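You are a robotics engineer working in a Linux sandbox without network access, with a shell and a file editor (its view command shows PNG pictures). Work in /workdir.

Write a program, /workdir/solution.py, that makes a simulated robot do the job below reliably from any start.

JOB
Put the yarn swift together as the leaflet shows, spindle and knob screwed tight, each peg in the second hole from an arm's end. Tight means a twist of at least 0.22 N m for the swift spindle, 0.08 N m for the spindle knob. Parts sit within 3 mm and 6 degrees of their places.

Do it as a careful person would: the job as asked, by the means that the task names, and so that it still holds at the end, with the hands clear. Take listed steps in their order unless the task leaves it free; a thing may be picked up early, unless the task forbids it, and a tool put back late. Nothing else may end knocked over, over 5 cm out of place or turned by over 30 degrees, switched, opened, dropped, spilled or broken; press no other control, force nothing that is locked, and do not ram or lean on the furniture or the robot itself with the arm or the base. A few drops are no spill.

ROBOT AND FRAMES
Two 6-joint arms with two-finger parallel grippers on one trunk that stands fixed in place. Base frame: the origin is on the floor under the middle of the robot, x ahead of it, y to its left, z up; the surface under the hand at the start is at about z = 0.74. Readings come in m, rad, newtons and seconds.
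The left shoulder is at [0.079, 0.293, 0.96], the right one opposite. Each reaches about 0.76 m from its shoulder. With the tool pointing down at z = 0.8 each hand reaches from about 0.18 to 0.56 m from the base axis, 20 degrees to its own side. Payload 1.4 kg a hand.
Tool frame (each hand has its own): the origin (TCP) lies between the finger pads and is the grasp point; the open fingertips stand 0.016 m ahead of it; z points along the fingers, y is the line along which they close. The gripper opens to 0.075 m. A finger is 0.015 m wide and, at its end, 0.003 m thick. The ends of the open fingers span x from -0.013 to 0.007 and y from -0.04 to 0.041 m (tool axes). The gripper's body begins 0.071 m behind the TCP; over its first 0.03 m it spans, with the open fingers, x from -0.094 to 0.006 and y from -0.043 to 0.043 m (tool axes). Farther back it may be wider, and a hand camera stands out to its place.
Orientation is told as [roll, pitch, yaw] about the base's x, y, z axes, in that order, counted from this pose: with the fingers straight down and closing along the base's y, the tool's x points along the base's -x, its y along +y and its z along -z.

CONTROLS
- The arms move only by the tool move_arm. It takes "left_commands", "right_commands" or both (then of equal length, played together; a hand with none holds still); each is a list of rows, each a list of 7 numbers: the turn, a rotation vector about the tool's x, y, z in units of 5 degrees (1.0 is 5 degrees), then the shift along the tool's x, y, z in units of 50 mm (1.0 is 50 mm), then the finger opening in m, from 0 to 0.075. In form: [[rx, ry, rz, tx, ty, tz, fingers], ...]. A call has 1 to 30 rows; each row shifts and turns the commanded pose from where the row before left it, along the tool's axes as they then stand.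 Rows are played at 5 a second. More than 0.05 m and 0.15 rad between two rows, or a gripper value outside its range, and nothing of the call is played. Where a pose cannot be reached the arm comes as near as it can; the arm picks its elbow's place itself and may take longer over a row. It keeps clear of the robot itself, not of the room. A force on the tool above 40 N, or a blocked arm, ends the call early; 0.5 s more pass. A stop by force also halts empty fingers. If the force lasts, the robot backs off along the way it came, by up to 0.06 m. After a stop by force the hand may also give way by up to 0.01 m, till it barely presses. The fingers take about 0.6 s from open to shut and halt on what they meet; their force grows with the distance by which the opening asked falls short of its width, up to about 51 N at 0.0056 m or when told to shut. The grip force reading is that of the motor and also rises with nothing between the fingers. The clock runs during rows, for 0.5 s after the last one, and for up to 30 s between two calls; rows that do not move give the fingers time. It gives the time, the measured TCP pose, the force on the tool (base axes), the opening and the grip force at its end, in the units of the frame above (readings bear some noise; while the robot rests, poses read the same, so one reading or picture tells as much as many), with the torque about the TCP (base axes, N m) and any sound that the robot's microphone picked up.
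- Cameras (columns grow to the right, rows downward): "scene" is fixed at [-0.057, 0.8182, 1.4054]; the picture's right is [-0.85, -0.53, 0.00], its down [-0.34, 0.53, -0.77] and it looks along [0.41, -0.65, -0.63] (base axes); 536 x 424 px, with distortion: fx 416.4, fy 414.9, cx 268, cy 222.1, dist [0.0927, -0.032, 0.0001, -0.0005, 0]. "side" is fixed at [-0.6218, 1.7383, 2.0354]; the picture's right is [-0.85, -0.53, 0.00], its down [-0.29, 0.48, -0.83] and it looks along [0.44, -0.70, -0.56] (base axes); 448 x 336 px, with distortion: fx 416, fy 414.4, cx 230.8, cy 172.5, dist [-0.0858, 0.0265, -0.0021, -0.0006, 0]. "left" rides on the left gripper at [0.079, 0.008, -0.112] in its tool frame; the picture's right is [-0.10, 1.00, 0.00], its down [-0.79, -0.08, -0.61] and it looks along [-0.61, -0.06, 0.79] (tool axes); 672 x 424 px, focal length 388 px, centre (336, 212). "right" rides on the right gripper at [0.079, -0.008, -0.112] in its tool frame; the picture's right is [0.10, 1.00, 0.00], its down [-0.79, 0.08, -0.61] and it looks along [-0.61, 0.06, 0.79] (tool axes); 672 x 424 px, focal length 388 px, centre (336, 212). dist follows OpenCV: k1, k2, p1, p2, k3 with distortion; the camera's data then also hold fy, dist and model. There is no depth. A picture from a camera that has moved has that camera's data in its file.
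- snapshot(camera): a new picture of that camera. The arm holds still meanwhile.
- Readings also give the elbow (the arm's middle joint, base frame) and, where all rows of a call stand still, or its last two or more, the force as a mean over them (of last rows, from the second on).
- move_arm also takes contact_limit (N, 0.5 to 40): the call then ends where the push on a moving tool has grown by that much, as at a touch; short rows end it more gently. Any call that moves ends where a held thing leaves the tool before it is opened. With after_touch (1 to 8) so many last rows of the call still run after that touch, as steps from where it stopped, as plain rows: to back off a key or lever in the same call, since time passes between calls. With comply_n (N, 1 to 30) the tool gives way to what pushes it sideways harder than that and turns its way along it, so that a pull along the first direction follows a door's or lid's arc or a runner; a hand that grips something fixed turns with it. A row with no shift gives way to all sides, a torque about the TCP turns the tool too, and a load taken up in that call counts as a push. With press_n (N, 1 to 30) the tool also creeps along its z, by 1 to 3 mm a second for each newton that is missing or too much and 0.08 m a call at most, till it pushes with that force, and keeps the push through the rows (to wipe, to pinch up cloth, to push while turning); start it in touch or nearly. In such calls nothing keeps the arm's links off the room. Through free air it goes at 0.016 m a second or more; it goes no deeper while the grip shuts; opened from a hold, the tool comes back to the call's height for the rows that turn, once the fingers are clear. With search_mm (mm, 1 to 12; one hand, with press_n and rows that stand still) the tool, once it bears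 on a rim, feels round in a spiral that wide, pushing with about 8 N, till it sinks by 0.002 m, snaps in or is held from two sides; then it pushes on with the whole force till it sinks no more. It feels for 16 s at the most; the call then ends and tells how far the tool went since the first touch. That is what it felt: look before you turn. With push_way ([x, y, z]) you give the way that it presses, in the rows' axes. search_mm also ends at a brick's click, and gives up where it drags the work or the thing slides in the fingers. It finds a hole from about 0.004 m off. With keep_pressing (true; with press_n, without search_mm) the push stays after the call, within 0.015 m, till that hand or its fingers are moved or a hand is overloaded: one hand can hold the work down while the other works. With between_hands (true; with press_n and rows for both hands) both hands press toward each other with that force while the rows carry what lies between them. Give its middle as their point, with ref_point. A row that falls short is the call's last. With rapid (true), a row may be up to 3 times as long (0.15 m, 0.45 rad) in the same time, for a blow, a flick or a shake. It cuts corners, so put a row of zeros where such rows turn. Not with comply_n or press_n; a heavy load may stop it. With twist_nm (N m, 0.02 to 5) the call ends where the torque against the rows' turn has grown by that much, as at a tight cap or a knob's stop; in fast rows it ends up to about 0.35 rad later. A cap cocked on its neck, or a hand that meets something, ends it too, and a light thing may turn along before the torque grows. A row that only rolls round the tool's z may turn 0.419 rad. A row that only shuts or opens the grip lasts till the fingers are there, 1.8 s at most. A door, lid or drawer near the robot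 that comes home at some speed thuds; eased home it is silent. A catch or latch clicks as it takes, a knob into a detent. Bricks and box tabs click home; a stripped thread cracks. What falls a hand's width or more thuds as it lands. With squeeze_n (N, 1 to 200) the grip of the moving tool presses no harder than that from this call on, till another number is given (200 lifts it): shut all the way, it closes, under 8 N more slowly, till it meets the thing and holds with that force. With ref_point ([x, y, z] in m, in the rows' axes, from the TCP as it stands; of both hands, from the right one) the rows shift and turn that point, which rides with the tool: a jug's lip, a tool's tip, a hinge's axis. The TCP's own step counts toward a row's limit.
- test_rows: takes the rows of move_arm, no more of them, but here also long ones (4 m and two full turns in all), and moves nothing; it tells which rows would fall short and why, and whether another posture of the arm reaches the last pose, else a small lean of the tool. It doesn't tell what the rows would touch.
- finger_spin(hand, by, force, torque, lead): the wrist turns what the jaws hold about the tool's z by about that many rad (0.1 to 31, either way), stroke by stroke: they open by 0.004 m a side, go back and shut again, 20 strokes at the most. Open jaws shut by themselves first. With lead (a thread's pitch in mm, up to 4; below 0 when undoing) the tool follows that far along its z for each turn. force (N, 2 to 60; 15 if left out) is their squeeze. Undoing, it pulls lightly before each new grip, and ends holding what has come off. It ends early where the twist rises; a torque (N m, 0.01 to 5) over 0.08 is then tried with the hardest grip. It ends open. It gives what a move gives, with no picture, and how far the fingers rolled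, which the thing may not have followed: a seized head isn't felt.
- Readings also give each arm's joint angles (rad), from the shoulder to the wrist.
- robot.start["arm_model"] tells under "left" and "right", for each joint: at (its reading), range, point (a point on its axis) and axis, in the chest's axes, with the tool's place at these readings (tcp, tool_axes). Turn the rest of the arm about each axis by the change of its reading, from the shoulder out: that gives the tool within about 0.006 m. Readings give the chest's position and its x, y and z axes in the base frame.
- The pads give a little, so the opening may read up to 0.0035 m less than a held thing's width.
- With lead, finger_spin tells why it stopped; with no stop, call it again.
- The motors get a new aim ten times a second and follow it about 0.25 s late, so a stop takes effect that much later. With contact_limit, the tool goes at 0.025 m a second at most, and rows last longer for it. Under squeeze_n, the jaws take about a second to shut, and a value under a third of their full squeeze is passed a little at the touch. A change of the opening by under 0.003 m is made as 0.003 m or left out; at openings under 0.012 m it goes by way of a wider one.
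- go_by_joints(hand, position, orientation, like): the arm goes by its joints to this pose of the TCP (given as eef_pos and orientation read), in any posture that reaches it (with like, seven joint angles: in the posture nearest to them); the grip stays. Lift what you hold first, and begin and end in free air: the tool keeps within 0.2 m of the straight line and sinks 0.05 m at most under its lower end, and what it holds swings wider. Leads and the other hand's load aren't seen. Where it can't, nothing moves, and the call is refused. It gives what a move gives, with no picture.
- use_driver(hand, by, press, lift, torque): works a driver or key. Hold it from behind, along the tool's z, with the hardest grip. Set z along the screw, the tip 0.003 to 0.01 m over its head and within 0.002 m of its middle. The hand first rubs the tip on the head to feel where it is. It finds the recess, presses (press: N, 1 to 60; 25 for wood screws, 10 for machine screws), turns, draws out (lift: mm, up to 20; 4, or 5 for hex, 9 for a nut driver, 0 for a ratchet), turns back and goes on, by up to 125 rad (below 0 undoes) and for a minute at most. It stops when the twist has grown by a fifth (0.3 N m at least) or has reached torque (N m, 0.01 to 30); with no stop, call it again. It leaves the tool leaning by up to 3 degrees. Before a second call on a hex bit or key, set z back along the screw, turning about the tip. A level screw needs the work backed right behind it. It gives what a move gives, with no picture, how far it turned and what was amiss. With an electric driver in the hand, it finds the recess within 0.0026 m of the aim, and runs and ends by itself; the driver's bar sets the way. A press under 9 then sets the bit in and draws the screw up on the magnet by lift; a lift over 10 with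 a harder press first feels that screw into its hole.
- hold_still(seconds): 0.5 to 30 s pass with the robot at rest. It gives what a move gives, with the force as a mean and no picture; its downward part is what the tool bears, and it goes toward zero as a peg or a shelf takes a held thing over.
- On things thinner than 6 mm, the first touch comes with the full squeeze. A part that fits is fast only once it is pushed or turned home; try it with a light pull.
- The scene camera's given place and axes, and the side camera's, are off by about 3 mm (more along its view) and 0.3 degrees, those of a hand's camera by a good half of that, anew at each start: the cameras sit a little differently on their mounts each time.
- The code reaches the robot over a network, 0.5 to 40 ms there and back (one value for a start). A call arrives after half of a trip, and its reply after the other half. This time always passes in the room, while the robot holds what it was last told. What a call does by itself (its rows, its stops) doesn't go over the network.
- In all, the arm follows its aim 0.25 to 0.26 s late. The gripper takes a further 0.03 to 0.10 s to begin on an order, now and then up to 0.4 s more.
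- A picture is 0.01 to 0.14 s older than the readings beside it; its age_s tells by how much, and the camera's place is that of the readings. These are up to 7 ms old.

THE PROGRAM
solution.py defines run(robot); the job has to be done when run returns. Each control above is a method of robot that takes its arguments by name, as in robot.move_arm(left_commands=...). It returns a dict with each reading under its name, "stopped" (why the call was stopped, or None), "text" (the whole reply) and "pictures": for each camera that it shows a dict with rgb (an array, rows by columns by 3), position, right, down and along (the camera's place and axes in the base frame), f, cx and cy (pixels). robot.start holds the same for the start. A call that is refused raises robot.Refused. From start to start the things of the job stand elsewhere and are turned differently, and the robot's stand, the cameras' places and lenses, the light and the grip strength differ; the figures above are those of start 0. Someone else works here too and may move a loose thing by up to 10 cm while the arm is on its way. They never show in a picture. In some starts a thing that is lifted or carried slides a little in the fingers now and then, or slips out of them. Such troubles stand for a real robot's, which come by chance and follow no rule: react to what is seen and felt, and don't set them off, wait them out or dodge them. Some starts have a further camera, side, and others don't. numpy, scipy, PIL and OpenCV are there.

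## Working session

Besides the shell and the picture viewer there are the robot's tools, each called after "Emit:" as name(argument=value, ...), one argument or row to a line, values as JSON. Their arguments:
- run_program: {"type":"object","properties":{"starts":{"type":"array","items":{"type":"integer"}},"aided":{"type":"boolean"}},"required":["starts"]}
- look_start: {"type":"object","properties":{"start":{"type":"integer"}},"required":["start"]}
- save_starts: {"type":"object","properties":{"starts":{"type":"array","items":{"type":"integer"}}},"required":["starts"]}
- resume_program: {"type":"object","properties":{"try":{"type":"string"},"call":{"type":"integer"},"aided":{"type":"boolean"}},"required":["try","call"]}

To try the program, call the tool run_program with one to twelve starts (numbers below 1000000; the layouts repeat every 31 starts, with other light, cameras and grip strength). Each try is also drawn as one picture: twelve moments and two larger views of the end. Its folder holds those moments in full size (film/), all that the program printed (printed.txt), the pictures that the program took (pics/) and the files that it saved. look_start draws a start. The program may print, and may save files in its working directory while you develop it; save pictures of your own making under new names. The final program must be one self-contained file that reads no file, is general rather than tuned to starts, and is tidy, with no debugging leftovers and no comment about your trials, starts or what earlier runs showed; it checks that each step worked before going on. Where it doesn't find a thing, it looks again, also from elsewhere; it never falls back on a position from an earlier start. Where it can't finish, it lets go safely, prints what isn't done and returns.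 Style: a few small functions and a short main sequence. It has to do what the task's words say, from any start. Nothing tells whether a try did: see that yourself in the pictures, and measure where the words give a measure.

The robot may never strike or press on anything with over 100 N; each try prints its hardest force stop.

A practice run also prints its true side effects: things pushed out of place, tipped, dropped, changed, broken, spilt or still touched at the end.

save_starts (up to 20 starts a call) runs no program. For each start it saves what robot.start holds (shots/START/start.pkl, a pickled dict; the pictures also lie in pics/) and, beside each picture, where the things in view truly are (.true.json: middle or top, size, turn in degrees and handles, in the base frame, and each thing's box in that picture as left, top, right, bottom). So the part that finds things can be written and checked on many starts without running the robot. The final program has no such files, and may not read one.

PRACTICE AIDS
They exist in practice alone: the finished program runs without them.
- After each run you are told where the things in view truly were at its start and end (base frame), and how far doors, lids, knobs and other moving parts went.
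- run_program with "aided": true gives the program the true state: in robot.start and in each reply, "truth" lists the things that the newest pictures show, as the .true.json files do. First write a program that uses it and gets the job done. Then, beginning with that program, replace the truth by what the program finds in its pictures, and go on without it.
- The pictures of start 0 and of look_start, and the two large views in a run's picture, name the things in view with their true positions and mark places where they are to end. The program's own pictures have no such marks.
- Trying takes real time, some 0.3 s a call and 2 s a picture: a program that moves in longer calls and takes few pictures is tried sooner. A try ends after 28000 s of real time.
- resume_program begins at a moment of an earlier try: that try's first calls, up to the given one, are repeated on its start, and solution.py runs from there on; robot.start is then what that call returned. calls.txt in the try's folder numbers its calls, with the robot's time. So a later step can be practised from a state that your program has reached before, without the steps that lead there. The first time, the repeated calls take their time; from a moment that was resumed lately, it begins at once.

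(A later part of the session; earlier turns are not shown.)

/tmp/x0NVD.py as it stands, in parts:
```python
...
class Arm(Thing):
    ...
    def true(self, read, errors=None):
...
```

```bash
cd /workdir; cat src/c_belief.py src/d_kin.py src/e_vision.py
```

```text
# ---------------------------------------------------------------- where things are believed to be

class Thing:
    """Something with a pose. It stands in the room, or it rides on a carrier: a hand or another part."""

    def __init__(self, name, shape=None, local=np.eye(4), carrier=None):
        self.name, self.shape, self.local, self.carrier = name, shape, local, carrier
        self.slot = None

    @property
    def T(self):
        return self.carrier.T @ self.local if self.carrier else self.local

    @property
    def p(self):
        return self.T[:3, 3]

    def nudge(self, step):
        self.local = moved(self.local, step[:3], step[3:])

    def own_slope(self):
        return both(self.carrier.T if self.carrier else np.eye(3))


ROOM = Thing("room")


def both(T):
    """T's axes, for a shift and a turn together."""
    return np.kron(np.eye(2), T[:3, :3])


def lever(arm):
    """Carries a small shift and turn over to a point at that arm."""
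    return np.block([[np.eye(3), np.cross(arm, np.eye(3))], [np.zeros((3, 3)), np.eye(3)]])


class Belief:
    """One Kalman filter for the errors of the arms, the cameras and the parts."""

    def __init__(self):
        self.P, self.members = np.zeros((0, 0)), []

    def enter(self, thing, spread):
        thing.slot = slice(len(self.P), len(self.P) + len(spread))
        self.P = block_diag(self.P, np.diag(np.square(spread)))
        self.members.append(thing)
        return thing

    def slope(self, thing, other=None):
        """How the thing's pose, as seen from the other, follows the estimated numbers."""
        H = lever(thing.p - thing.carrier.p) @ self.slope(thing.carrier) if thing.carrier else np.zeros((6, len(self.P)))
        if thing.slot:
            H[:, thing.slot] += thing.own_slope()
        return H - lever(thing.p - other.p) @ self.slope(other) if other else H

    def doubt(self, thing, other):
        G = self.slope(thing, other)
        return G @ self.P @ G.T

    def loosen(self, thing, spread, keep=1.0):
        """Add doubt about the thing's pose on its carrier, keeping that share of what was known."""
        self.P[thing.slot] *= keep
        self.P[:, thing.slot] *= keep
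        self.P[thing.slot, thing.slot] += np.diag(np.square(spread))

    def put(self, thing, local, spread, carrier=None):
        thing.local, thing.carrier = local, carrier
        self.loosen(thing, spread, keep=0.0)

    def hand_over(self, thing, carrier):
        """From now on the thing rides on this carrier, or on none."""
        base, F = carrier or ROOM, np.eye(len(self.P))
        F[thing.slot] = both(base.T).T @ self.slope(thing, base)
        self.P = F @ self.P @ F.T
        thing.local, thing.carrier = inv(base.T) @ thing.T, carrier

    def surprise(self, thing, other, T, information):
        """How unlikely it is that the thing is found at T: the square of that many standard deviations."""
        step = gap(thing.T, T)
        return step @ np.linalg.solve(np.eye(6) + information @ self.doubt(thing, other), information @ step)

    def observe(self, thing, other, T, information):
        """Take in that the thing is at T, as seen from the other."""
        S = self.doubt(thing, other)
        step = S @ np.linalg.solve(np.eye(6) + information @ S, information @ gap(thing.T, T))
        wanted = inv(other.T) @ moved(thing.T, step[:3], step[3:])
        for _ in range(3):
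            G = self.slope(thing, other)
            S = G @ self.P @ G.T + 1e-10 * np.eye(6)
            step = self.P @ G.T @ np.linalg.solve(S, gap(thing.T, other.T @ wanted))
            for member in self.members:
                member.nudge(step[member.slot])
        self.P -= self.P @ G.T @ np.linalg.solve(np.eye(6) + information @ S, information) @ G @ self.P
        self.P = (self.P + self.P.T) / 2

    def pin(self, thing, other, local, spread):
        """Take in that the thing has this pose on the other, within a spread along the other's axes."""
        self.observe(thing, other, other.T @ local, both(other.T) @ np.diag(1 / np.square(spread)) @ both(other.T).T)


# ---------------------------------------------------------------- kinematics

LIMITS = np.array([[-2.583, 3.019], [-1.536, 2.059], [0.34, 3.054], [-1.536, 1.536], [0.035, 3.107], [-2.059, 2.059]])
UPPER, FORE, BEND, WRIST = 0.264, 0.2523, 0.2403, 0.0739
WRIST_TO_TCP = np.array([0.044, 0, 0.1664])


def shoulder(sign):
    return np.array([0.06, 0.3 * sign, 0.96])


def forward(sign, q):
    """The tool's pose and the places of shoulder, elbow and the two wrist joints. sign is 1 for the left arm."""
    out = np.array([np.cos(q[0]), -sign * np.sin(q[0]), 0])

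    def leaning(angle):
        return out * np.sin(angle) + Z * np.cos(angle)

    pitch = q[1] + q[2] + q[3]
    joints = shoulder(sign) + np.cumsum([0.02 * out, UPPER * leaning(q[1]), FORE * leaning(q[1] + q[2] - BEND),
                                         WRIST * leaning(pitch)], axis=0)
    ahead = leaning(pitch - np.pi / 2)
    R = np.column_stack([-ahead, np.cross(Z, out), leaning(pitch)])
    R = rot(ahead * sign * (q[4] - np.pi / 2)) @ R @ rot(-Z * sign * q[5])
    return pose(joints[3] + R @ WRIST_TO_TCP, R), joints


def inverse(sign, T):
    """The joint angles for one tool pose or a stack of them; not a number where it is too far."""
    R = T[..., :3, :3]
    x, y, z = np.moveaxis(T[..., :3, 3] - R @ WRIST_TO_TCP - shoulder(sign), -1, 0)
    turn = np.arctan2(y, x)
    c, s = np.cos(turn), np.sin(turn)
    pitch = np.arctan2(R[..., 0, 2] * c + R[..., 1, 2] * s, R[..., 2, 2]) % (2 * np.pi)
    lean = np.arcsin(np.clip(R[..., 1, 2] * c - R[..., 0, 2] * s, -1, 1))
    ahead = np.stack([-c * np.cos(pitch), -s * np.cos(pitch), np.sin(pitch)], -1)
    roll = np.arctan2((ahead * R[..., 1]).sum(-1), -(ahead * R[..., 0]).sum(-1))
    r, h = np.hypot(x, y) - 0.02 - WRIST * np.sin(pitch), z - WRIST * np.cos(pitch)
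    fold = (r * r + h * h - UPPER ** 2 - FORE ** 2) / (2 * UPPER * FORE)
    elbow = np.arccos(np.where(np.abs(fold) > 1, np.nan, fold))
    lift = np.arctan2(r, h) - np.arctan2(FORE * np.sin(elbow), UPPER + FORE * fold)
    return np.stack([-sign * turn, lift, elbow + BEND, pitch - lift - elbow - BEND, np.pi / 2 + sign * lean, -sign * roll], -1)


def slack(q):
    """How far the joints are from their nearest end, in rad."""
    return np.nan_to_num(np.minimum(q - LIMITS[:, 0], LIMITS[:, 1] - q).min(-1), nan=-1.0)


# ---------------------------------------------------------------- pictures

def sample(image, pixels):
    pixels = np.asarray(pixels, np.float32)
    flat = pixels.reshape(-1, 2)
    flat = np.resize(flat, (len(flat) // 1000 + 1, 1000, 2))
    values = cv2.remap(image, flat, None, cv2.INTER_LINEAR, borderMode=cv2.BORDER_REPLICATE)
    return values.reshape((-1,) + image.shape[2:])[:pixels[..., 0].size].reshape(pixels.shape[:-1] + image.shape[2:])


def warmth(rgb):
    """Above zero for wood, below it for the blue table."""
    return (rgb[..., 0] - rgb[..., 2]) / (rgb[..., 0] + rgb[..., 2] + 12)


def stated_pose(picture):
    axes = np.column_stack([picture[k] for k in ("right", "down", "along")])
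    return pose(picture["position"], Rotation.from_matrix(axes).as_matrix())


class View:
    """A picture, freed of distortion, with its camera (x right, y down, z along)."""

    def __init__(self, picture, camera):
        self.camera = camera
        self.f = np.array([picture["f"], picture.get("fy", picture["f"])])
        self.centre = np.array([picture["cx"], picture["cy"]]) - 0.5
        rgb = np.asarray(picture["rgb"], np.float32)
        if "dist" in picture:
            K = np.array([[self.f[0], 0, self.centre[0]], [0, self.f[1], self.centre[1]], [0, 0, 1]])
            rgb = cv2.undistort(rgb, K, np.asarray(picture["dist"], float))
        self.rgb = cv2.GaussianBlur(rgb, (0, 0), 0.7)
        self.soft = cv2.GaussianBlur(rgb, (0, 0), 1.6)
        self.size = np.array(rgb.shape[1::-1])

    def project(self, points):
        local = apply(inv(self.camera.T), points)
        return local[..., :2] / np.maximum(local[..., 2:], 1e-3) * self.f + self.centre

    def shows(self, pixels, rim=4):
        return ((pixels > rim) & (pixels < self.size - 1 - rim)).all(-1)

    def hidden(self, points, thing, margin):
        """Which of the points lie behind the thing, grown by a margin."""
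        back = inv(thing.T)
        eye = apply(back, self.camera.p)
        rays = apply(back, points) - eye
        behind = np.zeros(len(points), bool)
        near = np.flatnonzero(np.linalg.norm(np.cross(unit(rays), eye), axis=1) < thing.shape.radius + 0.003)
        for planes, _ in thing.shape.hulls if len(near) else []:
            rate = rays[near] @ planes[:, :3].T
            cut = (margin - planes[:, :3] @ eye - planes[:, 3]) / np.where(np.abs(rate) < 1e-12, 1e-12, rate)
            enter, leave = np.where(rate < 0, cut, 0).max(1), np.where(rate >= 0, cut, 1).min(1)
            behind[near] |= enter < np.minimum(leave, 1 - (8 * margin + 0.001 if margin > 0 else 0))
        return behind

    def edges(self, thing, others, spacing=4.0):
        """The edges of the thing that this picture should show: their rows, outward normals, and which are outline."""
        rows, T = thing.shape.edges, thing.T
        sight = unit(apply(inv(T), self.camera.p) - rows[:, :3])
        facing = np.c_[(sight * rows[:, 6:9]).sum(1), (sight * rows[:, 9:12]).sum(1)]
        hole = rows[:, 12] == HOLE
        outline = ((facing[:, 0] > 0) != (facing[:, 1] > 0)) & ~hole
        keep = outline | ((rows[:, 12] == SHARP) & (facing.min(1) > 0.1)) | (hole & (facing[:, 0] > 0.3))
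        rows, outline, hole, sight = rows[keep], outline[keep], hole[keep], sight[keep]
        corner = rows[:, 6:9] + rows[:, 9:12]
        rim = unit(np.cross(sight, rows[:, 3:6]))
        rim = np.where(outline[:, None], rim * np.sign((rim * corner).sum(1, keepdims=True)), unit(corner))
        corners = apply(T, rows[:, :3])
        rows[:, :3] += rows[:, 14:] * (rim - corner)
        points = apply(T, rows[:, :3])
        pixels = self.project(points)
        along = self.project(points + rows[:, 3:6] @ T[:3, :3].T * rows[:, 13:14]) - pixels
        normals = unit(along) @ [[0, 1], [-1, 0]]
        outward = np.where(hole[:, None], rows[:, 9:12], corner) @ T[:3, :3].T
        normals *= np.where(((self.project(points + outward * 1e-3) - pixels) * normals).sum(1) < 0, -1, 1)[:, None]
        shown = self.shows(pixels)
        run = np.cumsum(np.linalg.norm(along, axis=1) * shown * np.where(hole, 2, 1)) // spacing
        keep = np.flatnonzero(shown & (np.diff(run, prepend=-1) > 0))
        for other in [thing] + others:
            if len(keep):
                keep = keep[~self.hidden(corners[keep], other, -0.0003 if other is thing else other.shape.margin)]
        return rows[keep], normals[keep], outline[keep]

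    def probe(self, pixels, normals, outline, holes, reach):
        """How far along its normal each model edge is from the likeliest edge in the picture, and how strong that is."""
        steps = np.arange(-reach - 3, reach + 4)
        line = pixels[:, None] + normals[:, None] * steps[:, None]
        side = (normals @ [[0, 1], [-1, 0]])[:, None] * np.where(holes, 0.5, 1.3)[:, None, None]
        rgb = sum(sample(self.rgb, line + side * k) for k in (-1, 0, 1)) / 3
        slope = (rgb[:, 4:-2] - rgb[:, 2:-4]) / 2
        to_table = np.clip((warmth(rgb[:, :-6]) - warmth(rgb[:, 6:])) / 0.2, 0, 1)
        strength = np.sqrt((slope ** 2).mean(2))
        strength = np.where(outline[:, None], 0.5 * strength + to_table * np.maximum(slope[..., 2] - slope[..., 0], 0), strength)
        strength = np.where(holes[:, None], np.maximum(slope[..., :2].mean(2), 0), strength)
        middle = strength[:, 1:-1]
        peaks = np.where((middle >= strength[:, :-2]) & (middle > strength[:, 2:]), middle, 0)
        best = (np.minimum(peaks, 40) * np.exp(-1.2 * (steps[4:-4] / reach) ** 2)).argmax(1)
        i = np.arange(len(best))
        low, top, high = strength[i, best], strength[i, best + 1], strength[i, best + 2]
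        offset = steps[4:-4][best] + np.clip(0.5 * (high - low) / np.maximum(2 * top - low - high, 1e-6), -0.5, 0.5)
        return offset, np.clip((peaks[i, best] - 2) / 8, 0, 1)

    def flow(self, thing, rows):
        """The pixels of these edge points, and how they move as the thing shifts and turns."""
        points = apply(thing.T, rows[:, :3])
        pixels = self.project(points)
        shift = np.stack([(self.project(points + axis * 1e-5) - pixels) / 1e-5 for axis in np.eye(3)], 2)
        return pixels, np.concatenate([shift, np.cross((points - thing.p)[:, None], shift)], 2)

    def search(self, thing, edges, doubt):
        """The step, within the doubt, that lays the thing's edges best on those of the picture."""
        rows, normals, outline = (part[::len(edges[0]) // 120 + 1] for part in edges)
        pixels, flow = self.flow(thing, rows)
        root = np.linalg.cholesky(doubt + 1e-12 * np.eye(6))
        _, sizes, ways = np.linalg.svd((flow @ root).reshape(-1, 6) / np.sqrt(len(rows)), full_matrices=False)
        counts = np.round(np.minimum(3 * sizes[:4] / 2.5, [14, 12, 5, 2])).astype(int)
        if counts[0] < 2:
            return np.zeros(6)
        grid = np.array(list(itertools.product(*[np.linspace(-3, 3, 2 * n + 1) if n > 1 else [0] for n in counts])))
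        grid = grid[np.linalg.norm(grid, axis=1) < 3.3]
        steps = grid @ ways[:4] @ root.T
        places = pixels + np.einsum("pik,sk->spi", flow, steps)
        inside, outside = sample(self.soft, places - 2.5 * normals), sample(self.soft, places + 2.5 * normals)
        score = 0.6 * np.minimum(np.abs(inside - outside).mean(2) / 40, 1)
        score += outline * np.clip((warmth(inside) - warmth(outside)) / 0.25, 0, 1)
        return steps[(score.mean(1) - 0.01 * (grid ** 2).sum(1)).argmax()]

    def fit(self, thing, others, doubt):
        """The thing's pose by this picture, the information that it gave, and the share of its edges that were met."""
        trial = Thing(thing.name, thing.shape, thing.T)
        edges = self.edges(trial, others)
        if len(edges[0]) < 12:
            return None
        total = self.search(trial, edges, doubt)
        for reach in (8, 6, 4, 3, 3):
            trial.local = moved(thing.T, total[:3], total[3:])
            rows, normals, outline = self.edges(trial, others)
            if len(rows) < 12:
                return None
            pixels, flow = self.flow(trial, rows)
            J = np.einsum("pi,pik->pk", normals, flow)
            offset, weight = self.probe(pixels, normals, outline, rows[:, 12] == HOLE, reach)
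            step = np.zeros(6)
            for scale in np.array([0.6, 0.4, 0.25, 0.2]) * reach:
                w = weight / (1 + ((offset - J @ step) / scale) ** 2) ** 2 / 1.5 ** 2
                information = J.T @ (J * w[:, None])
                cap = np.linalg.inv(np.eye(6) + information @ MODEL_ERROR)
                pull = cap @ (J.T @ (w * offset) + information @ total)
                information = cap @ information
                step = doubt @ np.linalg.solve(np.eye(6) + information @ doubt, pull) - total
            total = total + step
        met = np.mean((np.abs(offset - J @ step) < 1.5) & (weight > 0.25))
        return moved(thing.T, total[:3], total[3:]), information, met


MODEL_ERROR = np.diag(np.square([0.00015] * 3 + [0.001] * 3))
```

```bash
cd /workdir; cat src/f_hand.py src/g_bench.py; cat dev/hooks.py dev/dv.py dev/build.sh exp/util.py exp/e2.py exp/e3.py
```

```text
# ---------------------------------------------------------------- hands

OPEN = 0.075
ARM_ERRORS = [0.03] * 5 + [0.07] + [0.03] * 4 + [0.006] * 3 + [0.012] * 2 + [0.005] * 3
WOBBLE = [0.0006] * 3 + [0.0026] * 3


class Arm(Thing):
    """The tool's pose by its reading, with the joints' offsets and sag and the errors of the base and the tool."""

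    def __init__(self, sign):
        super().__init__("arm", local=np.zeros(len(ARM_ERRORS)))
        self.sign, self.read, self.cache = sign, None, None

    def true(self, read, errors=None):
        e = self.local if errors is None else errors
        q = inverse(self.sign, read)
        if np.isnan(q).any():
            return read
        T, joints = forward(self.sign, q)
        out = np.array([np.cos(q[0]), -self.sign * np.sin(q[0]), 0])
        load = np.r_[(joints[:3] - T[:3, 3]) @ out, (joints[3] - T[:3, 3]) @ np.cross(Z, out)]
        T = forward(self.sign, q + e[:6] + np.r_[0, e[6:10] * load, 0])[0] @ pose(e[15:])
        return moved(T, e[10:13], np.r_[e[13:15], 0], shoulder(self.sign))

    def note(self, read):
        self.read, self.cache = read, {}

    @property
    def T(self):
        if "T" not in self.cache:
            self.cache["T"] = self.true(self.read)
        return self.cache["T"]

    def nudge(self, step):
        self.local = self.local + step
        self.cache.pop("T", None)

    def own_slope(self):
        if "slope" not in self.cache:
            steps = self.local + 1e-5 * np.eye(len(self.local))
            self.cache["slope"] = np.column_stack([gap(self.T, self.true(self.read, e)) / 1e-5 for e in steps])
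        return self.cache["slope"]


def line(A, B, stride):
    """The poses of the rows that lead straight from A to B."""
    d = gap(A, B)
    count = int(np.ceil(max(norm(d[:3]) / stride, norm(d[3:]) / min(0.14, 8 * stride), 1e-3)))
    return [between(A, B, (i + 1) / count) for i in range(count)]


class Hand(Thing):
    """A gripper with its camera. It is told true poses, and works out the readings that go with them."""

    def __init__(self, robot, side, belief):
        self.robot, self.belief, self.sign = robot, belief, 1 if side == "left" else -1
        self.arm = belief.enter(Arm(self.sign), ARM_ERRORS)
        super().__init__(side, carrier=self.arm)
        belief.enter(self, WOBBLE)
        self.grip, self.opening = OPEN, None
        self.note(robot.start)
        mount = inv(self.arm.read) @ stated_pose(robot.start["pictures"][side])
        self.camera = belief.enter(Thing("camera", local=mount, carrier=self), [0.002] * 3 + [0.003] * 3)

    def note(self, reply):
        R = Rotation.from_euler("xyz", reply[self.name + "_orientation"]).as_matrix() @ DOWN
        read = pose(reply[self.name + "_eef_pos"], R)
        if self.arm.read is not None:
            keep = np.exp(-norm(gap(self.arm.read, read) * [8, 8, 8, 2, 2, 2]) - 0.02)
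            self.local = between(np.eye(4), self.local, keep)
            self.belief.loosen(self, np.multiply(WOBBLE, np.sqrt(1 - keep ** 2)), keep)
        self.arm.note(read)
        self.reply, self.force = reply, np.array(reply[self.name + "_contact_force"])
        self.opening = reply[self.name + "_opening"]
        self.shape = gripper(self.opening)

    def picture(self):
        return View(self.robot.snapshot(camera=self.name)["pictures"][self.name], self.camera)

    def reading(self, T):
        """The reading at which the tool truly is at T."""
        read = T
        for _ in range(4):
            d = gap(self.arm.true(read) @ self.local, T)
            read = moved(read, d[:3], d[3:])
        return read

    def play(self, path, **options):
        """Go through these readings, one a row. Returns why it was stopped, if it was."""
        steps = [inv(A) @ B for A, B in zip([self.arm.read] + path, path)]
        rows = [[*map(float, np.r_[np.degrees(rotvec(d)) / 5, d[:3, 3] / 0.05]), self.grip] for d in steps]
        for first in range(0, len(rows), 30):
            self.note(self.robot.move_arm(**{self.name + "_commands": rows[first:first + 30]}, **options))
            if self.reply["stopped"]:
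                break
        return self.reply["stopped"]

    def go(self, T, stride=0.02, **options):
        return self.play(line(self.arm.read, self.reading(T), stride), **options)

    def settle(self, T, within=0.0007, tries=5):
        """Go to T in free air, and make up for what friction leaves over."""
        for _ in range(tries):
            self.go(T)
            d = gap(self.T, T)
            if max(norm(d[:2]), abs(d[2]) / 3, norm(d[3:]) / 15) < within:
                break

    def fingers(self, opening, **options):
        self.grip = float(np.clip(opening, 0, OPEN))
        self.play([self.arm.read], **options)


# ---------------------------------------------------------------- the bench: what is on it, and keeping track of that

LEEWAY = np.diag(np.square([0.0015] * 3 + [0.008] * 3))
SLIDE = np.array([0.001, 0.001, 0.0001, 0.001, 0.001, 0.01])
SLIP = np.array([0.001, 0.0001, 0.001, 0.004, 0.02, 0.002])


class Bench:
    def __init__(self, robot):
        self.robot, self.belief, self.things = robot, Belief(), []
        self.hands = [Hand(robot, side, self.belief) for side in ("left", "right")]
        for hand in self.hands:
            view = View(robot.start["pictures"][hand.name], hand.camera)
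            self.sight(view, Thing("fingers", finger_outline(hand.sign), carrier=hand), [])

    def sight(self, view, thing, others):
        """Fit the thing to the picture. True if it is seen, False if it is not where it should be, None if hidden."""
        doubt = 2 * self.belief.doubt(thing, view.camera) + LEEWAY
        play = SLIP if thing.carrier in self.hands else SLIDE
        found = view.fit(thing, others, doubt)
        if found is None:
            return None
        if found[2] < 0.8:
            axes = thing.own_slope()
            again = view.fit(thing, others, doubt + axes @ np.diag(np.square(4 * play)) @ axes.T)
            found = again if again and again[2] > found[2] + 0.12 else found
        T, information, met = found
        for size in (0.5, 1, 2, 4, 0) if met > 0.6 else ():
            if self.belief.surprise(thing, view.camera, T, information) < 12:
                self.belief.observe(thing, view.camera, T, information)
                return True
            self.belief.loosen(view.camera.carrier, np.multiply(WOBBLE, min(size, 1)))
            if thing.slot:
                self.belief.loosen(thing, play * size)
        return False

    def look(self, hand):
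        view = hand.picture()
        everything = self.things + self.hands
        shown = {thing: len(view.edges(thing, [hand])[0]) for thing in self.things}
        for thing in self.things:
            if thing.carrier is hand:
                self.belief.loosen(thing, SLIP * 0.3)
        return {thing: self.sight(view, thing, [other for other in everything if other is not thing])
                for thing in sorted(self.things, key=shown.get, reverse=True) if shown[thing]}

# development hooks: logging, checkpoints
LOG=open('log.txt','w')
def P(*a): print(*a,file=LOG); LOG.flush()
class Rob:
    _is_robot=True
    def __init__(s,r,n=0): s.r=r; s.start=r.start; s.n=n; s.Refused=r.Refused; s.truth=r.start.get('truth'); s.npic=0; s.t=r.start.get('time_s',0)
    def __getattr__(s,name):
        f=getattr(s.r,name)
        def g(**kw):
            try: o=f(**kw)
            except s.Refused as e:
                P('   REFUSED',name,e); raise
            if name!='test_rows': s.n+=1
            s.truth=o.get('truth',s.truth); s.t=o.get('time_s',s.t)
            if name=='snapshot': s.last_pic=o['pictures'][kw['camera']]; s.npic+=1; return o
            side=kw.get('hand') or ('left' if 'left_commands' in kw or 'right_commands' not in kw else 'right')
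            opt={k:(round(v,3) if isinstance(v,float) else v) for k,v in kw.items() if 'commands' not in k and k!='hand'}
            extra=[l for l in o['text'].split('\n') if not l.startswith(('time_s','left_e','right_e','left_o','right_o','left_c','right_c','left_f','right_f','left_g','right_g','left_j','right_j','chest','left joints','right joints','truth'))]
            if side+'_eef_pos' in o:
                P('   #%d %.1fs'%(s.n,s.t),side[0],name if name!='move_arm' else '%dr'%len(kw[side+'_commands']),opt or '',o[side+'_eef_pos'],'F',o[side+'_contact_force'],'M',o[side+'_ft_torque'],'g %.4f %.0f'%(o[side+'_opening'],o[side+'_gripper_force']),' | '.join(extra)[:400])
            else: P('   ',name,o['text'][:400])
            return o
        return g
LOOKS=[]
_sight=Bench.sight
def sight(self,view,thing,others):
    T0=inv(view.camera.T)@thing.T; r=_sight(self,view,thing,others)
    d=gap(view.camera.T@T0,thing.T)
    self.note=getattr(self,'note',[])+['%s%s'%(thing.name.replace('lower ','L').replace('upper ','U'),'(%.1f,%.1f,%.1f|%.1f)'%(*d[:3]*1000,np.degrees(norm(d[3:]))) if r else {False:'!',None:'.'}[r])]
    return r
Bench.sight=sight
_look=Bench.look
def look(self,hand,*a,**k):
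    self.note=[]; r=_look(self,hand,*a,**k)
    P(' look %d'%len(LOOKS),hand.name,' '.join(self.note))
    pic=self.robot.last_pic; cam=getattr(hand,'camera',hand)
    LOOKS.append(dict(n=self.robot.n,pic=dict(pic,rgb=None,png=cv2.imencode('.png',np.asarray(pic['rgb'],np.uint8))[1]),cam=cam.T,things=[(t.name,t.T) for t in self.things],hands=[(h.T,h.opening) for h in self.hands],truth=self.robot.truth,side=hand.name))
    with open('looks.pkl','ab') as f: pickle.dump(LOOKS[-1],f)
    return r
Bench.look=look
def checkpoint(B,name,**extra):
    P('== checkpoint',name,'call',B.robot.n)
    open('cp_%s.pkl'%name,'wb').write(dumps((B,B.robot.n,extra)))
def restore(robot,path):
    r=Rob(robot); B,r.n,extra=loads(open(path,'rb').read(),r); return B
def from_truth(B):
    for t in truth_things(B.robot.start['truth']):
        B.things.append(B.belief.enter(t,[.002,.002,.0002,.001,.001,.015 if t.shape.radius>.06 else 1e-4]))
def part(B,name): return [t for t in B.things if t.name==name][0]
def versus(B):
    for u in truth_things(B.robot.truth or []):
        c=[t for t in B.things if t.name==u.name or 'arm' in t.name and 'arm' in u.name]
        if c:
            t=min(c,key=lambda t:norm(t.p-u.p)); P('    truth',u.name,u.p.round(3).tolist(),'est-true',((t.p-u.p)*1000).round(1))
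# development helpers (exec'd after the sources)
import pickle,sys,time,json,io,os,glob
sys.path.insert(0,'/workdir/dev')
from mont import mont
np.set_printoptions(suppress=True,linewidth=200,precision=2)
NAMES={'lower swift foot':'lower foot','upper swift foot':'upper foot','bearing ring':'ring','yarn peg':'peg','swift spindle':'spindle','spindle knob':'knob','peg block':'block'}
def shape_of(n):
    return {'lower foot':LOWER_FOOT,'upper foot':UPPER_FOOT,'ring':RING,'lower arm':LOWER_ARM,'upper arm':UPPER_ARM,'peg':PEG,'spindle':SPINDLE,'knob':KNOB,'block':BLOCK}.get(n)
def truth_things(truth):
    out=[]
    for t in truth:
        n=t['name']
        if 'size' not in t or n=='leaflet': continue
        n=NAMES.get(n) or ('upper arm' if t['tilt']>90 else 'lower arm')
        R=rot(Z*np.radians(t['yaw']))
        if n=='spindle' and t['tilt']>20: R=R@rot(Y*np.radians(t['tilt']))
        out.append(Thing(n,shape_of(n),pose(t['centre'],R)))
    return out
def draw(view,things,scale=2,gamma=1.0,spacing=4.0,only=None):
    im=(255*(np.clip(view.rgb,0,255)[:,:,::-1]/255)**gamma).astype(np.uint8)
    im=cv2.resize(im,None,fx=scale,fy=scale,interpolation=cv2.INTER_CUBIC)
    for t in only or things:
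        if not len(t.shape.edges): continue
        rows,nr,ol=view.edges(t,[o for o in things if o is not t],spacing)
        if not len(rows): continue
        px=view.project(apply(t.T,rows[:,:3])); off,w=view.probe(px,nr,ol,rows[:,12]==HOLE,4)
        for u,o,k in zip(px,off,w):
            c=(0,255,0) if abs(o)<1.5 and k>.25 else (0,0,255)
            q=(u+0.5)*scale-0.5
            cv2.circle(im,(int(round(q[0]*8)),int(round(q[1]*8))),8 if scale>1.5 else 5,c,-1,cv2.LINE_AA,3)
    return im
def Tof(read,side):
    return pose(read[side+'_eef_pos'],Rotation.from_euler('xyz',read[side+'_orientation']).as_matrix()@DOWN)
def fmt(d): return '%s mm %s deg'%((np.asarray(d[:3])*1000).round(1),np.degrees(d[3:]).round(1))
class _P(pickle.Pickler):
    def persistent_id(s,o):
        if hasattr(o,'_is_robot'): return 'robot'
        if isinstance(o,(type,Shape,Thing)):
            for k,v in globals().items():
                if v is o and (k.isupper() or isinstance(o,type) and o.__module__==Shape.__module__): return k
def dumps(o):
    f=io.BytesIO(); _P(f).dump(o); return f.getvalue()
def loads(b,robot=None):
    u=pickle.Unpickler(io.BytesIO(b)); u.persistent_load=lambda k: robot if k=='robot' else globals()[k]; return u.load()
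def load_looks(run):
    L=[];f=open(glob.glob('/workdir/runs/%s*'%run)[0]+'/looks.pkl','rb')
    while True:
        try: L.append(pickle.load(f))
        except EOFError: return L
def scene_of(l):
    v=View(dict(l['pic'],rgb=cv2.imdecode(l['pic']['png'],1)),Thing('c',local=l['cam']))
    return v,[Thing(n,shape_of(n),T) for n,T in l['things'] if shape_of(n)]+[Thing('h',gripper(o),T) for T,o in l['hands']]
#!/bin/bash
# usage: dev/build.sh files... : dev build of solution.py
cd /workdir; cat src/[a-y]_*.py dev/dv.py dev/hooks.py "$@" > solution.py; python3 -m py_compile solution.py
def travel(hand,T,high=0.87):
    A=hand.arm.read; Bq=hand.reading(T); sg=hand.sign
    a=raised(A,max(0,high-A[2,3])); b=raised(Bq,max(0,high-Bq[2,3]))
    def ok(T):
        for k in np.arange(0,0.8,0.05):
            out=unit((T[:3,3]-shoulder(sg))*[1,1,0]); U=moved(T,turn=np.cross(out,Z)*k)
            if slack(inverse(sg,U))>0.03: return U
        raise Exception('unreachable')
    a,b=ok(a),ok(b); assert slack(inverse(sg,Bq))>0.01,inverse(sg,Bq)
    qa,qb=inverse(sg,a),inverse(sg,b); path=line(A,a,0.03)
    n=int(np.abs(qa-qb).max()/0.08)+1
    for i in range(n):
        U=forward(sg,qa+(qb-qa)*(i+1)/n)[0]; path+=line(path[-1],U,0.045)
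    path+=line(path[-1],Bq,0.025)
    return hand.play(path)
def take(B,hand,thing,G,width,squeeze=200):
    hand.grip=min(OPEN,width+0.03)
    travel(hand,raised(thing.T@G,0.05)); B.look(hand)
    hand.go(raised(thing.T@G,0.012)); B.look(hand)
    hand.settle(thing.T@G,0.001); B.look(hand)
    hand.fingers(0,squeeze_n=squeeze)
    B.belief.hand_over(thing,hand); B.belief.loosen(thing,[.0007,.003,.0007,.02,.01,.03])
    L=thing.local; W=inv(G)
    B.belief.pin(thing,hand,W,[1,.001,1,.01,1,.01]); P('held',fmt(gap(W,thing.local)))
    B.look(hand); P('held',fmt(gap(W,thing.local)))
def aim(B,hand,thing,target,n=2):
    for i in range(n):
        hand.settle(target()@inv(thing.local)); B.look(hand); P('off',fmt(gap(target(),thing.T)))
def relax(hand):
    r=hand.reply
    hand.note(hand.robot.go_by_joints(hand=hand.name,position=r[hand.name+'_eef_pos'],orientation=r[hand.name+'_orientation'],like=r[hand.name+'_joint angles']))
def let_go(B,hand,thing,carrier,opening=OPEN):
    hand.fingers(opening); B.belief.hand_over(thing,carrier); B.belief.loosen(thing,[.0007]*3+[.005]*3)
def shaken(B,t,k=1): B.belief.loosen(t,np.array([.001,.001,0,0,0,.01])*k)
def spin(hand,**kw):
    hand.note(hand.robot.finger_spin(hand=hand.name,**kw)); hand.grip=hand.opening
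def vs(B,*names):
    for u in truth_things(B.robot.truth or []):
        if u.name in names:
            t=min([t for t in B.things if t.name==u.name],key=lambda t:norm(t.p-u.p)); P('    truth',u.name,u.p.round(3).tolist(),'yaw %.0f'%np.degrees(heading(u.T[:3,0])),'est-true',((t.p-u.p)*1000).round(1))
def run(robot):
    B=Bench(Rob(robot)); from_truth(B); L,R=B.hands
    B.look(L)
    lf,uf,sp=part(B,'lower foot'),part(B,'upper foot'),part(B,'spindle')
    travel(L,pose([0.36,0.23,0.88],rot(Z*1.2)@DOWN)); B.look(L)
    G=pose([0.04,0,0.008],rot(Z*np.pi)@DOWN)
    take(B,L,uf,G,0.044)
    L.go(raised(L.T,0.05))
    seat=pose(R=rot(-Z*np.pi/2))
    travel(L,raised(lf.T@seat,0.035)@inv(uf.local)); B.look(L)
    aim(B,L,uf,lambda:moved(lf.T@seat,[0.002,0.001,0.015]),1); vs(B,'lower foot','upper foot')
    checkpoint(B,'hover')
    L.play([L.arm.read]*3,press_n=10,search_mm=4); shaken(B,lf); B.look(L); P('off',fmt(gap(lf.T@seat,uf.T))); vs(B,'lower foot','upper foot')
    relax(L); let_go(B,L,uf,lf)
    L.go(raised(L.T,0.06)); B.look(L); P('off',fmt(gap(lf.T@seat,uf.T))); vs(B,'lower foot','upper foot')
    checkpoint(B,'feet')
    G=inv(sp.T)@pose(sp.p-Z*0.005,rot(Z*0.0)@DOWN)
    travel(L,moved(sp.T@G,[-.03,.02,.09],Y*-0.3),0.9); B.look(L)
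    take(B,L,sp,G,0.034)
    L.go(raised(L.T,0.05)); B.look(L)
    def over(h):
        T=pose(lf.p+Z*(0.012+0.045+h),rot(Z*0.4)@DOWN@sp.local[:3,:3]); return moved(T,turn=swing(T[:3,2],Z))
    travel(L,over(0.03)@inv(sp.local),0.89); B.look(L)
    aim(B,L,sp,lambda:over(0.004)); vs(B,'lower foot','spindle')
    checkpoint(B,'spindle')
    L.play([L.arm.read]*3,press_n=8,search_mm=3); shaken(B,lf); B.look(L); P('off',fmt(gap(over(0),sp.T))); vs(B,'lower foot','spindle')
    checkpoint(B,'spindle_in')
    spin(L,by=12,force=20,torque=0.3,lead=1.25); B.belief.loosen(sp,[.003]*3+[.02]*3); shaken(B,lf,3); B.look(L); vs(B,'lower foot','spindle')
def wiggle(hand,T,radius,turns,per=5):
    base=hand.reading(T); n=turns*per
    path=[moved(base,radius*min(1,(n-1-i)/n*1.3)*np.array([np.cos(2*np.pi*i/per),np.sin(2*np.pi*i/per),0])) for i in range(n)]
    hand.play(path)
def run(robot):
    B=restore(robot,glob.glob('/workdir/runs/009*/cp_hover.pkl')[0]); L,R=B.hands
    lf,uf,sp=part(B,'lower foot'),part(B,'upper foot'),part(B,'spindle')
    seat=pose(R=rot(-Z*np.pi/2))
    def off(): shaken(B,lf,.3); B.look(L); d=gap(lf.T@seat,uf.T); P('OFF',fmt(d)); vs(B,'lower foot','upper foot'); return d
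    for o in ([0.0015,0],[0,0.0015],[0,0],[-.001,-.001]):
        P('=== try',o)
        at=lambda h: moved(lf.T@seat,[*o,h])@inv(uf.local)
        L.settle(at(0.0135),0.0005); 
        L.go(at(0.0075),0.003); d=off()
        if d[2]>0.009:
            o=[0,0]; wiggle(L,at(0.006),0.003,3); d=off()
        if d[2]<0.009:
            L.go(at(0.002),0.004); relax(L); L.go(at(0.015),0.004); off()
```

```bash
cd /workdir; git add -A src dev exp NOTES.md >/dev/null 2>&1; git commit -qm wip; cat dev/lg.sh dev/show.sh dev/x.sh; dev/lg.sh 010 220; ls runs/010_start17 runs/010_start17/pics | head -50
```

```text
#!/bin/bash
# usage: dev/lg.sh [run prefix] : prints a run's log
cd /workdir; d=$(ls -d runs/${1}*/ | tail -1); echo $d; sed 's/left_mean force[^|]*| right_mean force: [^]]*]//; s/the force on the tool changed by as much as was asked; the commanded pose now lies on the row.s line, as far along as the tool got/TOUCH/; s/, /,/g' $d/log.txt | cut -c1-${2:-300}
#!/bin/bash
# usage: dev/show.sh RUN "i j k" [scale] [cols] [crop l t r b (upright picture)] : overlays of looks -> m.png ; RAW=1 for no overlay
cd /workdir; dev/x.sh "$@" <<'F'
L=[];f=open(glob.glob('runs/%s*'%sys.argv[1])[0]+'/looks.pkl','rb')
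while True:
    try: L.append(pickle.load(f))
    except EOFError: break
sc=float(sys.argv[3]) if len(sys.argv)>3 else 1; ims=[]
for i in map(int,sys.argv[2].split()):
    l=L[i]; v=View(dict(l['pic'],rgb=cv2.imdecode(l['pic']['png'],1)),Thing('c',local=l['cam']))
    th=[Thing(n,shape_of(n),T) for n,T in l['things'] if shape_of(n)]+[Thing('h',gripper(o),T) for T,o in l['hands']]
    v0=v.rgb
    if os.environ.get('RAW'): v.rgb=cv2.imdecode(l['pic']['png'],1) if 'dist' not in l['pic'] else v.rgb; th=[]
    im=draw(v,th,sc,float(os.environ.get('GAMMA',0.85)))
    if l['side'] in('left','right'): im=im[::-1,::-1]
    if len(sys.argv)>5: a,b,c,d=[int(int(x)*sc) for x in sys.argv[5:9]]; im=im[b:d,a:c]
    im=np.ascontiguousarray(im); cv2.putText(im,'%d #%d'%(i,l['n']),(3,16),0,0.55,(0,255,255),1); ims.append(im)
mont(ims,'m.png',int(sys.argv[4]) if len(sys.argv)>4 else 2)
F
#!/bin/bash
# usage: dev/x.sh <<'E' ... E : runs a snippet after all sources + helpers
cd /workdir; f=$(mktemp /tmp/xXXXX.py); cat src/[a-y]_*.py dev/dv.py - > $f; OMP_NUM_THREADS=1 OPENBLAS_NUM_THREADS=1 python3 $f "$@"
runs/010_start17/
=== try [0.0015,0]
   #21 29.2s l 1r  [0.3342,0.1862,0.7736] F [0.1,0.2,-1.5] M [-0.08,-0.02,0.01] g 0.0438 54 
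   #22 29.9s l 1r  [0.3337,0.1866,0.7751] F [0.4,0.0,-2.0] M [-0.07,-0.01,0.03] g 0.0438 55 
   #23 31.0s l 3r  [0.3335,0.1867,0.7723] F [-2.0,1.0,2.1] M [0.12,0.07,0.04] g 0.0438 54 
 look 0 left Lfoot(0.1,-0.2,-0.1|0.1) Larm(0.3,0.1,-0.5|0.1) Ufoot(0.0,0.0,-0.2|0.0) ring(-0.3,0.5,-0.2|0.1) Uarm(-0.3,0.3,0.0|0.1)
OFF [ 1.4  0.4 11.3] mm [-0.1  0.   0.1] deg
    truth lower foot [0.332,0.23,0.752] yaw -1 est-true [0.3 0.3 0.1]
    truth upper foot [0.334,0.23,0.763] yaw -91 est-true [-0.3  0.7  0.4]
   #25 34.8s l 15r  [0.3333,0.1858,0.7717] F [-1.1,1.0,5.9] M [0.13,-0.15,0.06] g 0.0438 54 
 look 1 left Lfoot(0.1,-0.8,-0.2|0.1) Larm(0.0,-0.1,-0.5|0.1) Ufoot(0.0,0.2,-0.1|0.1) ring(0.1,-0.1,-0.0|0.0) Uarm(-0.1,-0.1,0.0|0.0)
OFF [ 1.4  0.5 10.8] mm [-0.  -0.  -0.1] deg
    truth lower foot [0.332,0.23,0.752] yaw -1 est-true [ 0.4 -0.2  0.1]
    truth upper foot [0.334,0.23,0.763] yaw -92 est-true [-0.2  0.3 -0.1]
=== try [0,0.0015]
   #27 35.8s l 1r  [0.3335,0.1863,0.7719] F [0.1,0.6,3.6] M [0.07,-0.09,0.03] g 0.0438 54 
   #28 36.5s l 1r  [0.3337,0.1871,0.7723] F [1.3,-0.1,0.1] M [0.01,-0.04,0.01] g 0.0438 54 
   #29 37.3s l 1r  [0.331,0.1864,0.7718] F [0.6,0.2,-2.0] M [-0.07,0.04,-0.06] g 0.0438 54 
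   #30 38.0s l 1r  [0.3281,0.1869,0.7724] F [-0.2,0.1,-3.4] M [-0.03,-0.06,0.03] g 0.0438 54 
   #31 38.7s l 1r  [0.33,0.1872,0.7741] F [-0.4,-0.3,-3.7] M [-0.06,-0.02,-0.02] g 0.0438 54 
   #32 39.9s l 3r  [0.3321,0.1861,0.7719] F [-0.8,1.8,1.1] M [0.12,-0.07,0.05] g 0.0438 54 
 look 2 left Lfoot(-0.1,0.3,0.2|0.1) Ufoot(0.0,0.1,-0.1|0.0) Larm(0.1,0.0,-0.2|0.0) ring(-0.1,0.3,0.3|0.1) Uarm(0.2,0.1,-0.1|0.0)
OFF [ 0.1  0.6 10.9] mm [-0.1  0.3 -0.1] deg
    truth lower foot [0.332,0.23,0.752] yaw -1 est-true [ 0.3 -0.2  0.1]
    truth upper foot [0.332,0.23,0.763] yaw -92 est-true [ 0.3  0.5 -0. ]
   #34 43.7s l 15r  [0.332,0.1864,0.7702] F [-1.3,-1.0,3.6] M [0.33,0.1,0.04] g 0.0438 54 
 look 3 left Lfoot(-0.1,0.5,0.1|0.0) Ufoot(0.0,0.5,0.1|0.6) Larm(0.2,0.1,-0.1|0.0) ring(-0.1,0.2,0.0|0.0) Uarm(-0.1,0.1,0.0|0.0)
OFF [0.1 0.9 9.3] mm [ 0.7 -0.  -0.1] deg
    truth lower foot [0.332,0.23,0.752] yaw -1 est-true [ 0.2 -0.   0.1]
    truth upper foot [0.332,0.23,0.762] yaw -91 est-true [ 0.3  0.9 -0.5]
=== try [0,0]
   #36 44.6s l 1r  [0.3321,0.1865,0.7706] F [0.0,0.1,-0.3] M [-0.02,-0.05,0.03] g 0.0438 53 
   #37 45.3s l 1r  [0.3323,0.1855,0.7725] F [0.3,-0.8,-2.5] M [-0.07,-0.03,0.0] g 0.0438 55 
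   #38 46.1s l 1r  [0.3324,0.1853,0.7745] F [0.5,-0.3,-1.9] M [-0.03,0.0,-0.01] g 0.0438 54 
   #39 47.0s l 2r  [0.332,0.1855,0.7714] F [-1.0,0.0,0.4] M [-0.02,0.0,0.03] g 0.0438 54 
 look 4 left Lfoot(0.1,0.4,0.2|0.1) Ufoot(0.0,0.2,0.1|0.3) Larm(-0.0,-0.1,-0.2|0.0) ring(-0.2,0.5,0.0|0.1) Uarm(-0.0,0.1,-0.0|0.0)
OFF [-0.1 -0.4  9.9] mm [-0.  -0.1  0.1] deg
    truth lower foot [0.332,0.23,0.752] yaw -1 est-true [0.3 0.  0.1]
    truth upper foot [0.332,0.228,0.763] yaw -91 est-true [ 0.2  1.7 -1. ]
   #41 50.8s l 15r  [0.332,0.185,0.771] F [-1.2,0.4,3.3] M [0.21,-0.08,0.07] g 0.0438 54 
 look 5 left Lfoot(0.1,-0.5,-0.1|0.2) Ufoot(0.0,0.1,0.1|0.1) Larm(0.1,0.0,-0.2|0.0) ring(0.1,-0.2,-0.1|0.0) Uarm(-0.1,0.0,0.0|0.0)
OFF [ 0.1 -0.3  9.8] mm [ 0.3  0.3 -0.3] deg
    truth lower foot [0.332,0.23,0.752] yaw -1 est-true [ 0.3 -0.2  0.2]
    truth upper foot [0.332,0.228,0.763] yaw -92 est-true [ 0.4  1.5 -1. ]
=== try [-0.001,-0.001]
   #43 51.7s l 1r  [0.3324,0.1854,0.7716] F [-0.6,-0.6,-0.9] M [0.02,0.06,0.01] g 0.0438 54 
   #44 52.5s l 1r  [0.3308,0.1847,0.7727] F [-1.4,0.5,-2.2] M [-0.06,-0.03,0.0] g 0.0438 54 
   #45 53.2s l 1r  [0.3311,0.1845,0.7742] F [0.1,0.3,-2.2] M [-0.02,-0.04,0.0] g 0.0438 54 
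   #46 54.1s l 2r  [0.3318,0.1846,0.7723] F [-0.2,0.0,-2.0] M [-0.02,-0.01,0.01] g 0.0438 54 
 look 6 left Lfoot(-0.3,-0.2,0.2|0.1) Ufoot(0.0,0.0,0.1|0.1) Larm(0.0,-0.0,-0.1|0.0) ring(0.1,-0.3,-0.1|0.0) Uarm(-0.2,-0.0,0.1|0.0)
OFF [ 0.1 -0.4 10.9] mm [ 0.2 -0.1  0. ] deg
    truth lower foot [0.332,0.23,0.752] yaw -1 est-true [ 0.2 -0.2  0.2]
    truth upper foot [0.332,0.228,0.764] yaw -91 est-true [ 0.2  1.4 -1. ]
   #48 57.9s l 15r  [0.3318,0.184,0.7717] F [-1.3,0.9,3.6] M [0.03,-0.08,0.07] g 0.0438 55 
 look 7 left Lfoot(-0.0,-0.5,-0.1|0.0) Ufoot(0.0,0.0,0.0|0.1) Larm(-0.0,-0.1,-0.3|0.0) ring(0.1,-0.2,-0.0|0.0) Uarm(-0.1,-0.1,0.0|0.0)
OFF [ 0.1 -0.5 10.1] mm [-0.4 -0.   0.1] deg
    truth lower foot [0.332,0.23,0.752] yaw -1 est-true [ 0.1 -0.4  0.2]
    truth upper foot [0.332,0.228,0.763] yaw -91 est-true [ 0.2  1.1 -0.7]
runs/010_start17:
calls.txt
film
film.png
log.txt
looks.pkl
pics
printed.txt
solution.py

runs/010_start17/pics:
026_left.json
026_left.png
030_left.json
030_left.png
033_left.json
033_left.png
041_left.json
041_left.png
043_left.json
043_left.png
049_left.json
049_left.png
052_left.json
052_left.png
057_left.json
057_left.png
060_left.json
060_left.pngbash: git: command not found
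```

View /workdir/start0/pics/000_scene.png

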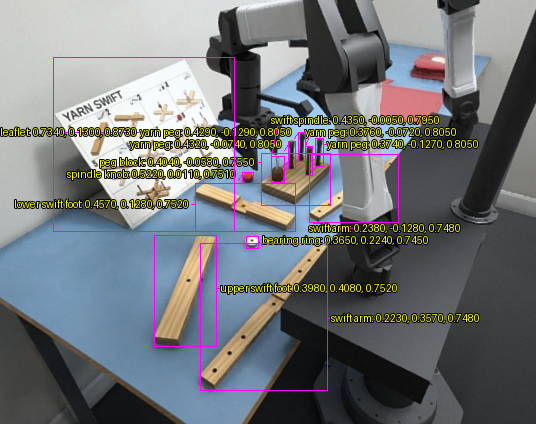

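```bash
cd /workdir; cat tools_lay.py; python3 - <<'E'
import json
t=json.load(open('/workdir/shots/12/pics/000_scene.true.json')) if __import__('os').path.exists('/workdir/shots/12/pics/000_scene.true.json') else None
print(t)
E
ls shots/12 shots/12/pics
```

```text
import json,glob,pickle,sys
for s in range(31):
    try: d=pickle.load(open(f'shots/{s}/start.pkl','rb'))
    except: continue
    T={}
    th=[]
    for c in ['scene','left','right','side']:
        try: t=json.load(open(f'shots/{s}/pics/000_{c}.true.json'))['things']
        except: continue
        for x in t:
            k=(x['name'],tuple(x.get('centre',())))
            if k not in T: T[k]=x
    print('==',s,len(d['pictures']),'L',d['left_eef_pos'],'R',d['right_eef_pos'],'ch',d['chest position'][2], d['pictures']['scene']['position'].round(2), d['pictures']['scene']['f'])
    o=[]
    for k,x in T.items():
        if x['name']=='yarn peg': continue
        n=x['name'].replace('swift ','').replace('spindle ','').replace('bearing ','')
        if 'size' not in x: o.append(str(x)); continue
        o.append(f"{n} {x['centre'][0]:.2f},{x['centre'][1]:.2f} {x['yaw']:.0f}"+(f" T{x['tilt']}" if x['tilt'] else ''))
    print('  ',' | '.join(o))
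{'time_s': 0.0, 'things': [{'name': 'lower swift foot', 'centre': [0.405, 0.13, 0.752], 'size': [0.28, 0.044, 0.024], 'yaw': 0.0, 'tilt': 0, 'foot_top_z': [0.74, 0.764], 'box': [165, 216, 282, 260]}, {'name': 'upper swift foot', 'centre': [0.4, 0.428, 0.752], 'size': [0.28, 0.044, 0.024], 'yaw': -93.0, 'tilt': 0, 'foot_top_z': [0.74, 0.764], 'box': [240, 279, 303, 411]}, {'name': 'bearing ring', 'centre': [0.464, 0.215, 0.745], 'size': [0.03, 0.03, 0.01], 'yaw': -78.0, 'tilt': 0, 'foot_top_z': [0.74, 0.75], 'box': [204, 264, 217, 277]}, {'name': 'swift arm', 'centre': [0.234, 0.397, 0.748], 'size': [0.4, 0.032, 0.016], 'yaw': -82.0, 'tilt': 0, 'foot_top_z': [0.74, 0.756], 'box': [285, 239, 408, 390]}, {'name': 'swift arm', 'centre': [0.312, -0.153, 0.748], 'size': [0.4, 0.032, 0.016], 'yaw': -101.0, 'tilt': 180, 'foot_top_z': [0.74, 0.756], 'box': [220, 130, 242, 215]}, {'name': 'yarn peg', 'centre': [0.465, -0.157, 0.805], 'size': [0.016, 0.016, 0.098], 'yaw': -90.0, 'tilt': 0, 'foot_top_z': [0.756, 0.854], 'box': [169, 145, 179, 173]}, {'name': 'yarn peg', 'centre': [0.521, -0.157, 0.805], 'size': [0.016, 0.016, 0.098], 'yaw': -90.0, 'tilt': 0, 'foot_top_z': [0.756, 0.854], 'box': [148, 148, 159, 176]}, {'name': 'yarn peg', 'centre': [0.465, -0.212, 0.805], 'size': [0.016, 0.016, 0.098], 'yaw': -90.0, 'tilt': 0, 'foot_top_z': [0.756, 0.854], 'box': [166, 134, 173, 162]}, {'name': 'yarn peg', 'centre': [0.521, -0.212, 0.805], 'size': [0.016, 0.016, 0.098], 'yaw': -90.0, 'tilt': 0, 'foot_top_z': [0.756, 0.854], 'box': [145, 138, 152, 165]}, {'name': 'swift spindle', 'centre': [0.54, 0.077, 0.757], 'size': [0.035, 0.035, 0.09], 'yaw': -95.0, 'tilt': 108, 'foot_top_z': [0.726, 0.789], 'box': [158, 226, 175, 245]}, {'name': 'spindle knob', 'centre': [0.475, -0.01, 0.751], 'size':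 [0.031, 0.031, 0.023], 'yaw': -78.0, 'tilt': 0, 'foot_top_z': [0.74, 0.763], 'box': [179, 203, 191, 215]}, {'name': 'red t-shirt', 'centre': [0.395, -0.719, 0.742], 'corners': [[0.178, -0.587, 0.742], [0.204, -0.887, 0.743], [0.516, -0.94, 0.743], [0.476, -0.481, 0.743]], 'top_z': 0.748, 'own_corners': [[0.178, -0.587, 0.742], [0.204, -0.887, 0.743], [0.516, -0.94, 0.743], [0.476, -0.481, 0.743]], 'lies_open': 1.0, 'neck': [0.575, -0.704, 0.742], 'box': [109, 63, 232, 125]}]}
shots/12:
pics
start.pkl

shots/12/pics:
000_left.json
000_left.png
000_left.true.json
000_right.json
000_right.png
000_right.true.json
000_scene.json
000_scene.png
000_scene.true.json
000_side.json
000_side.png
000_side.true.json
```

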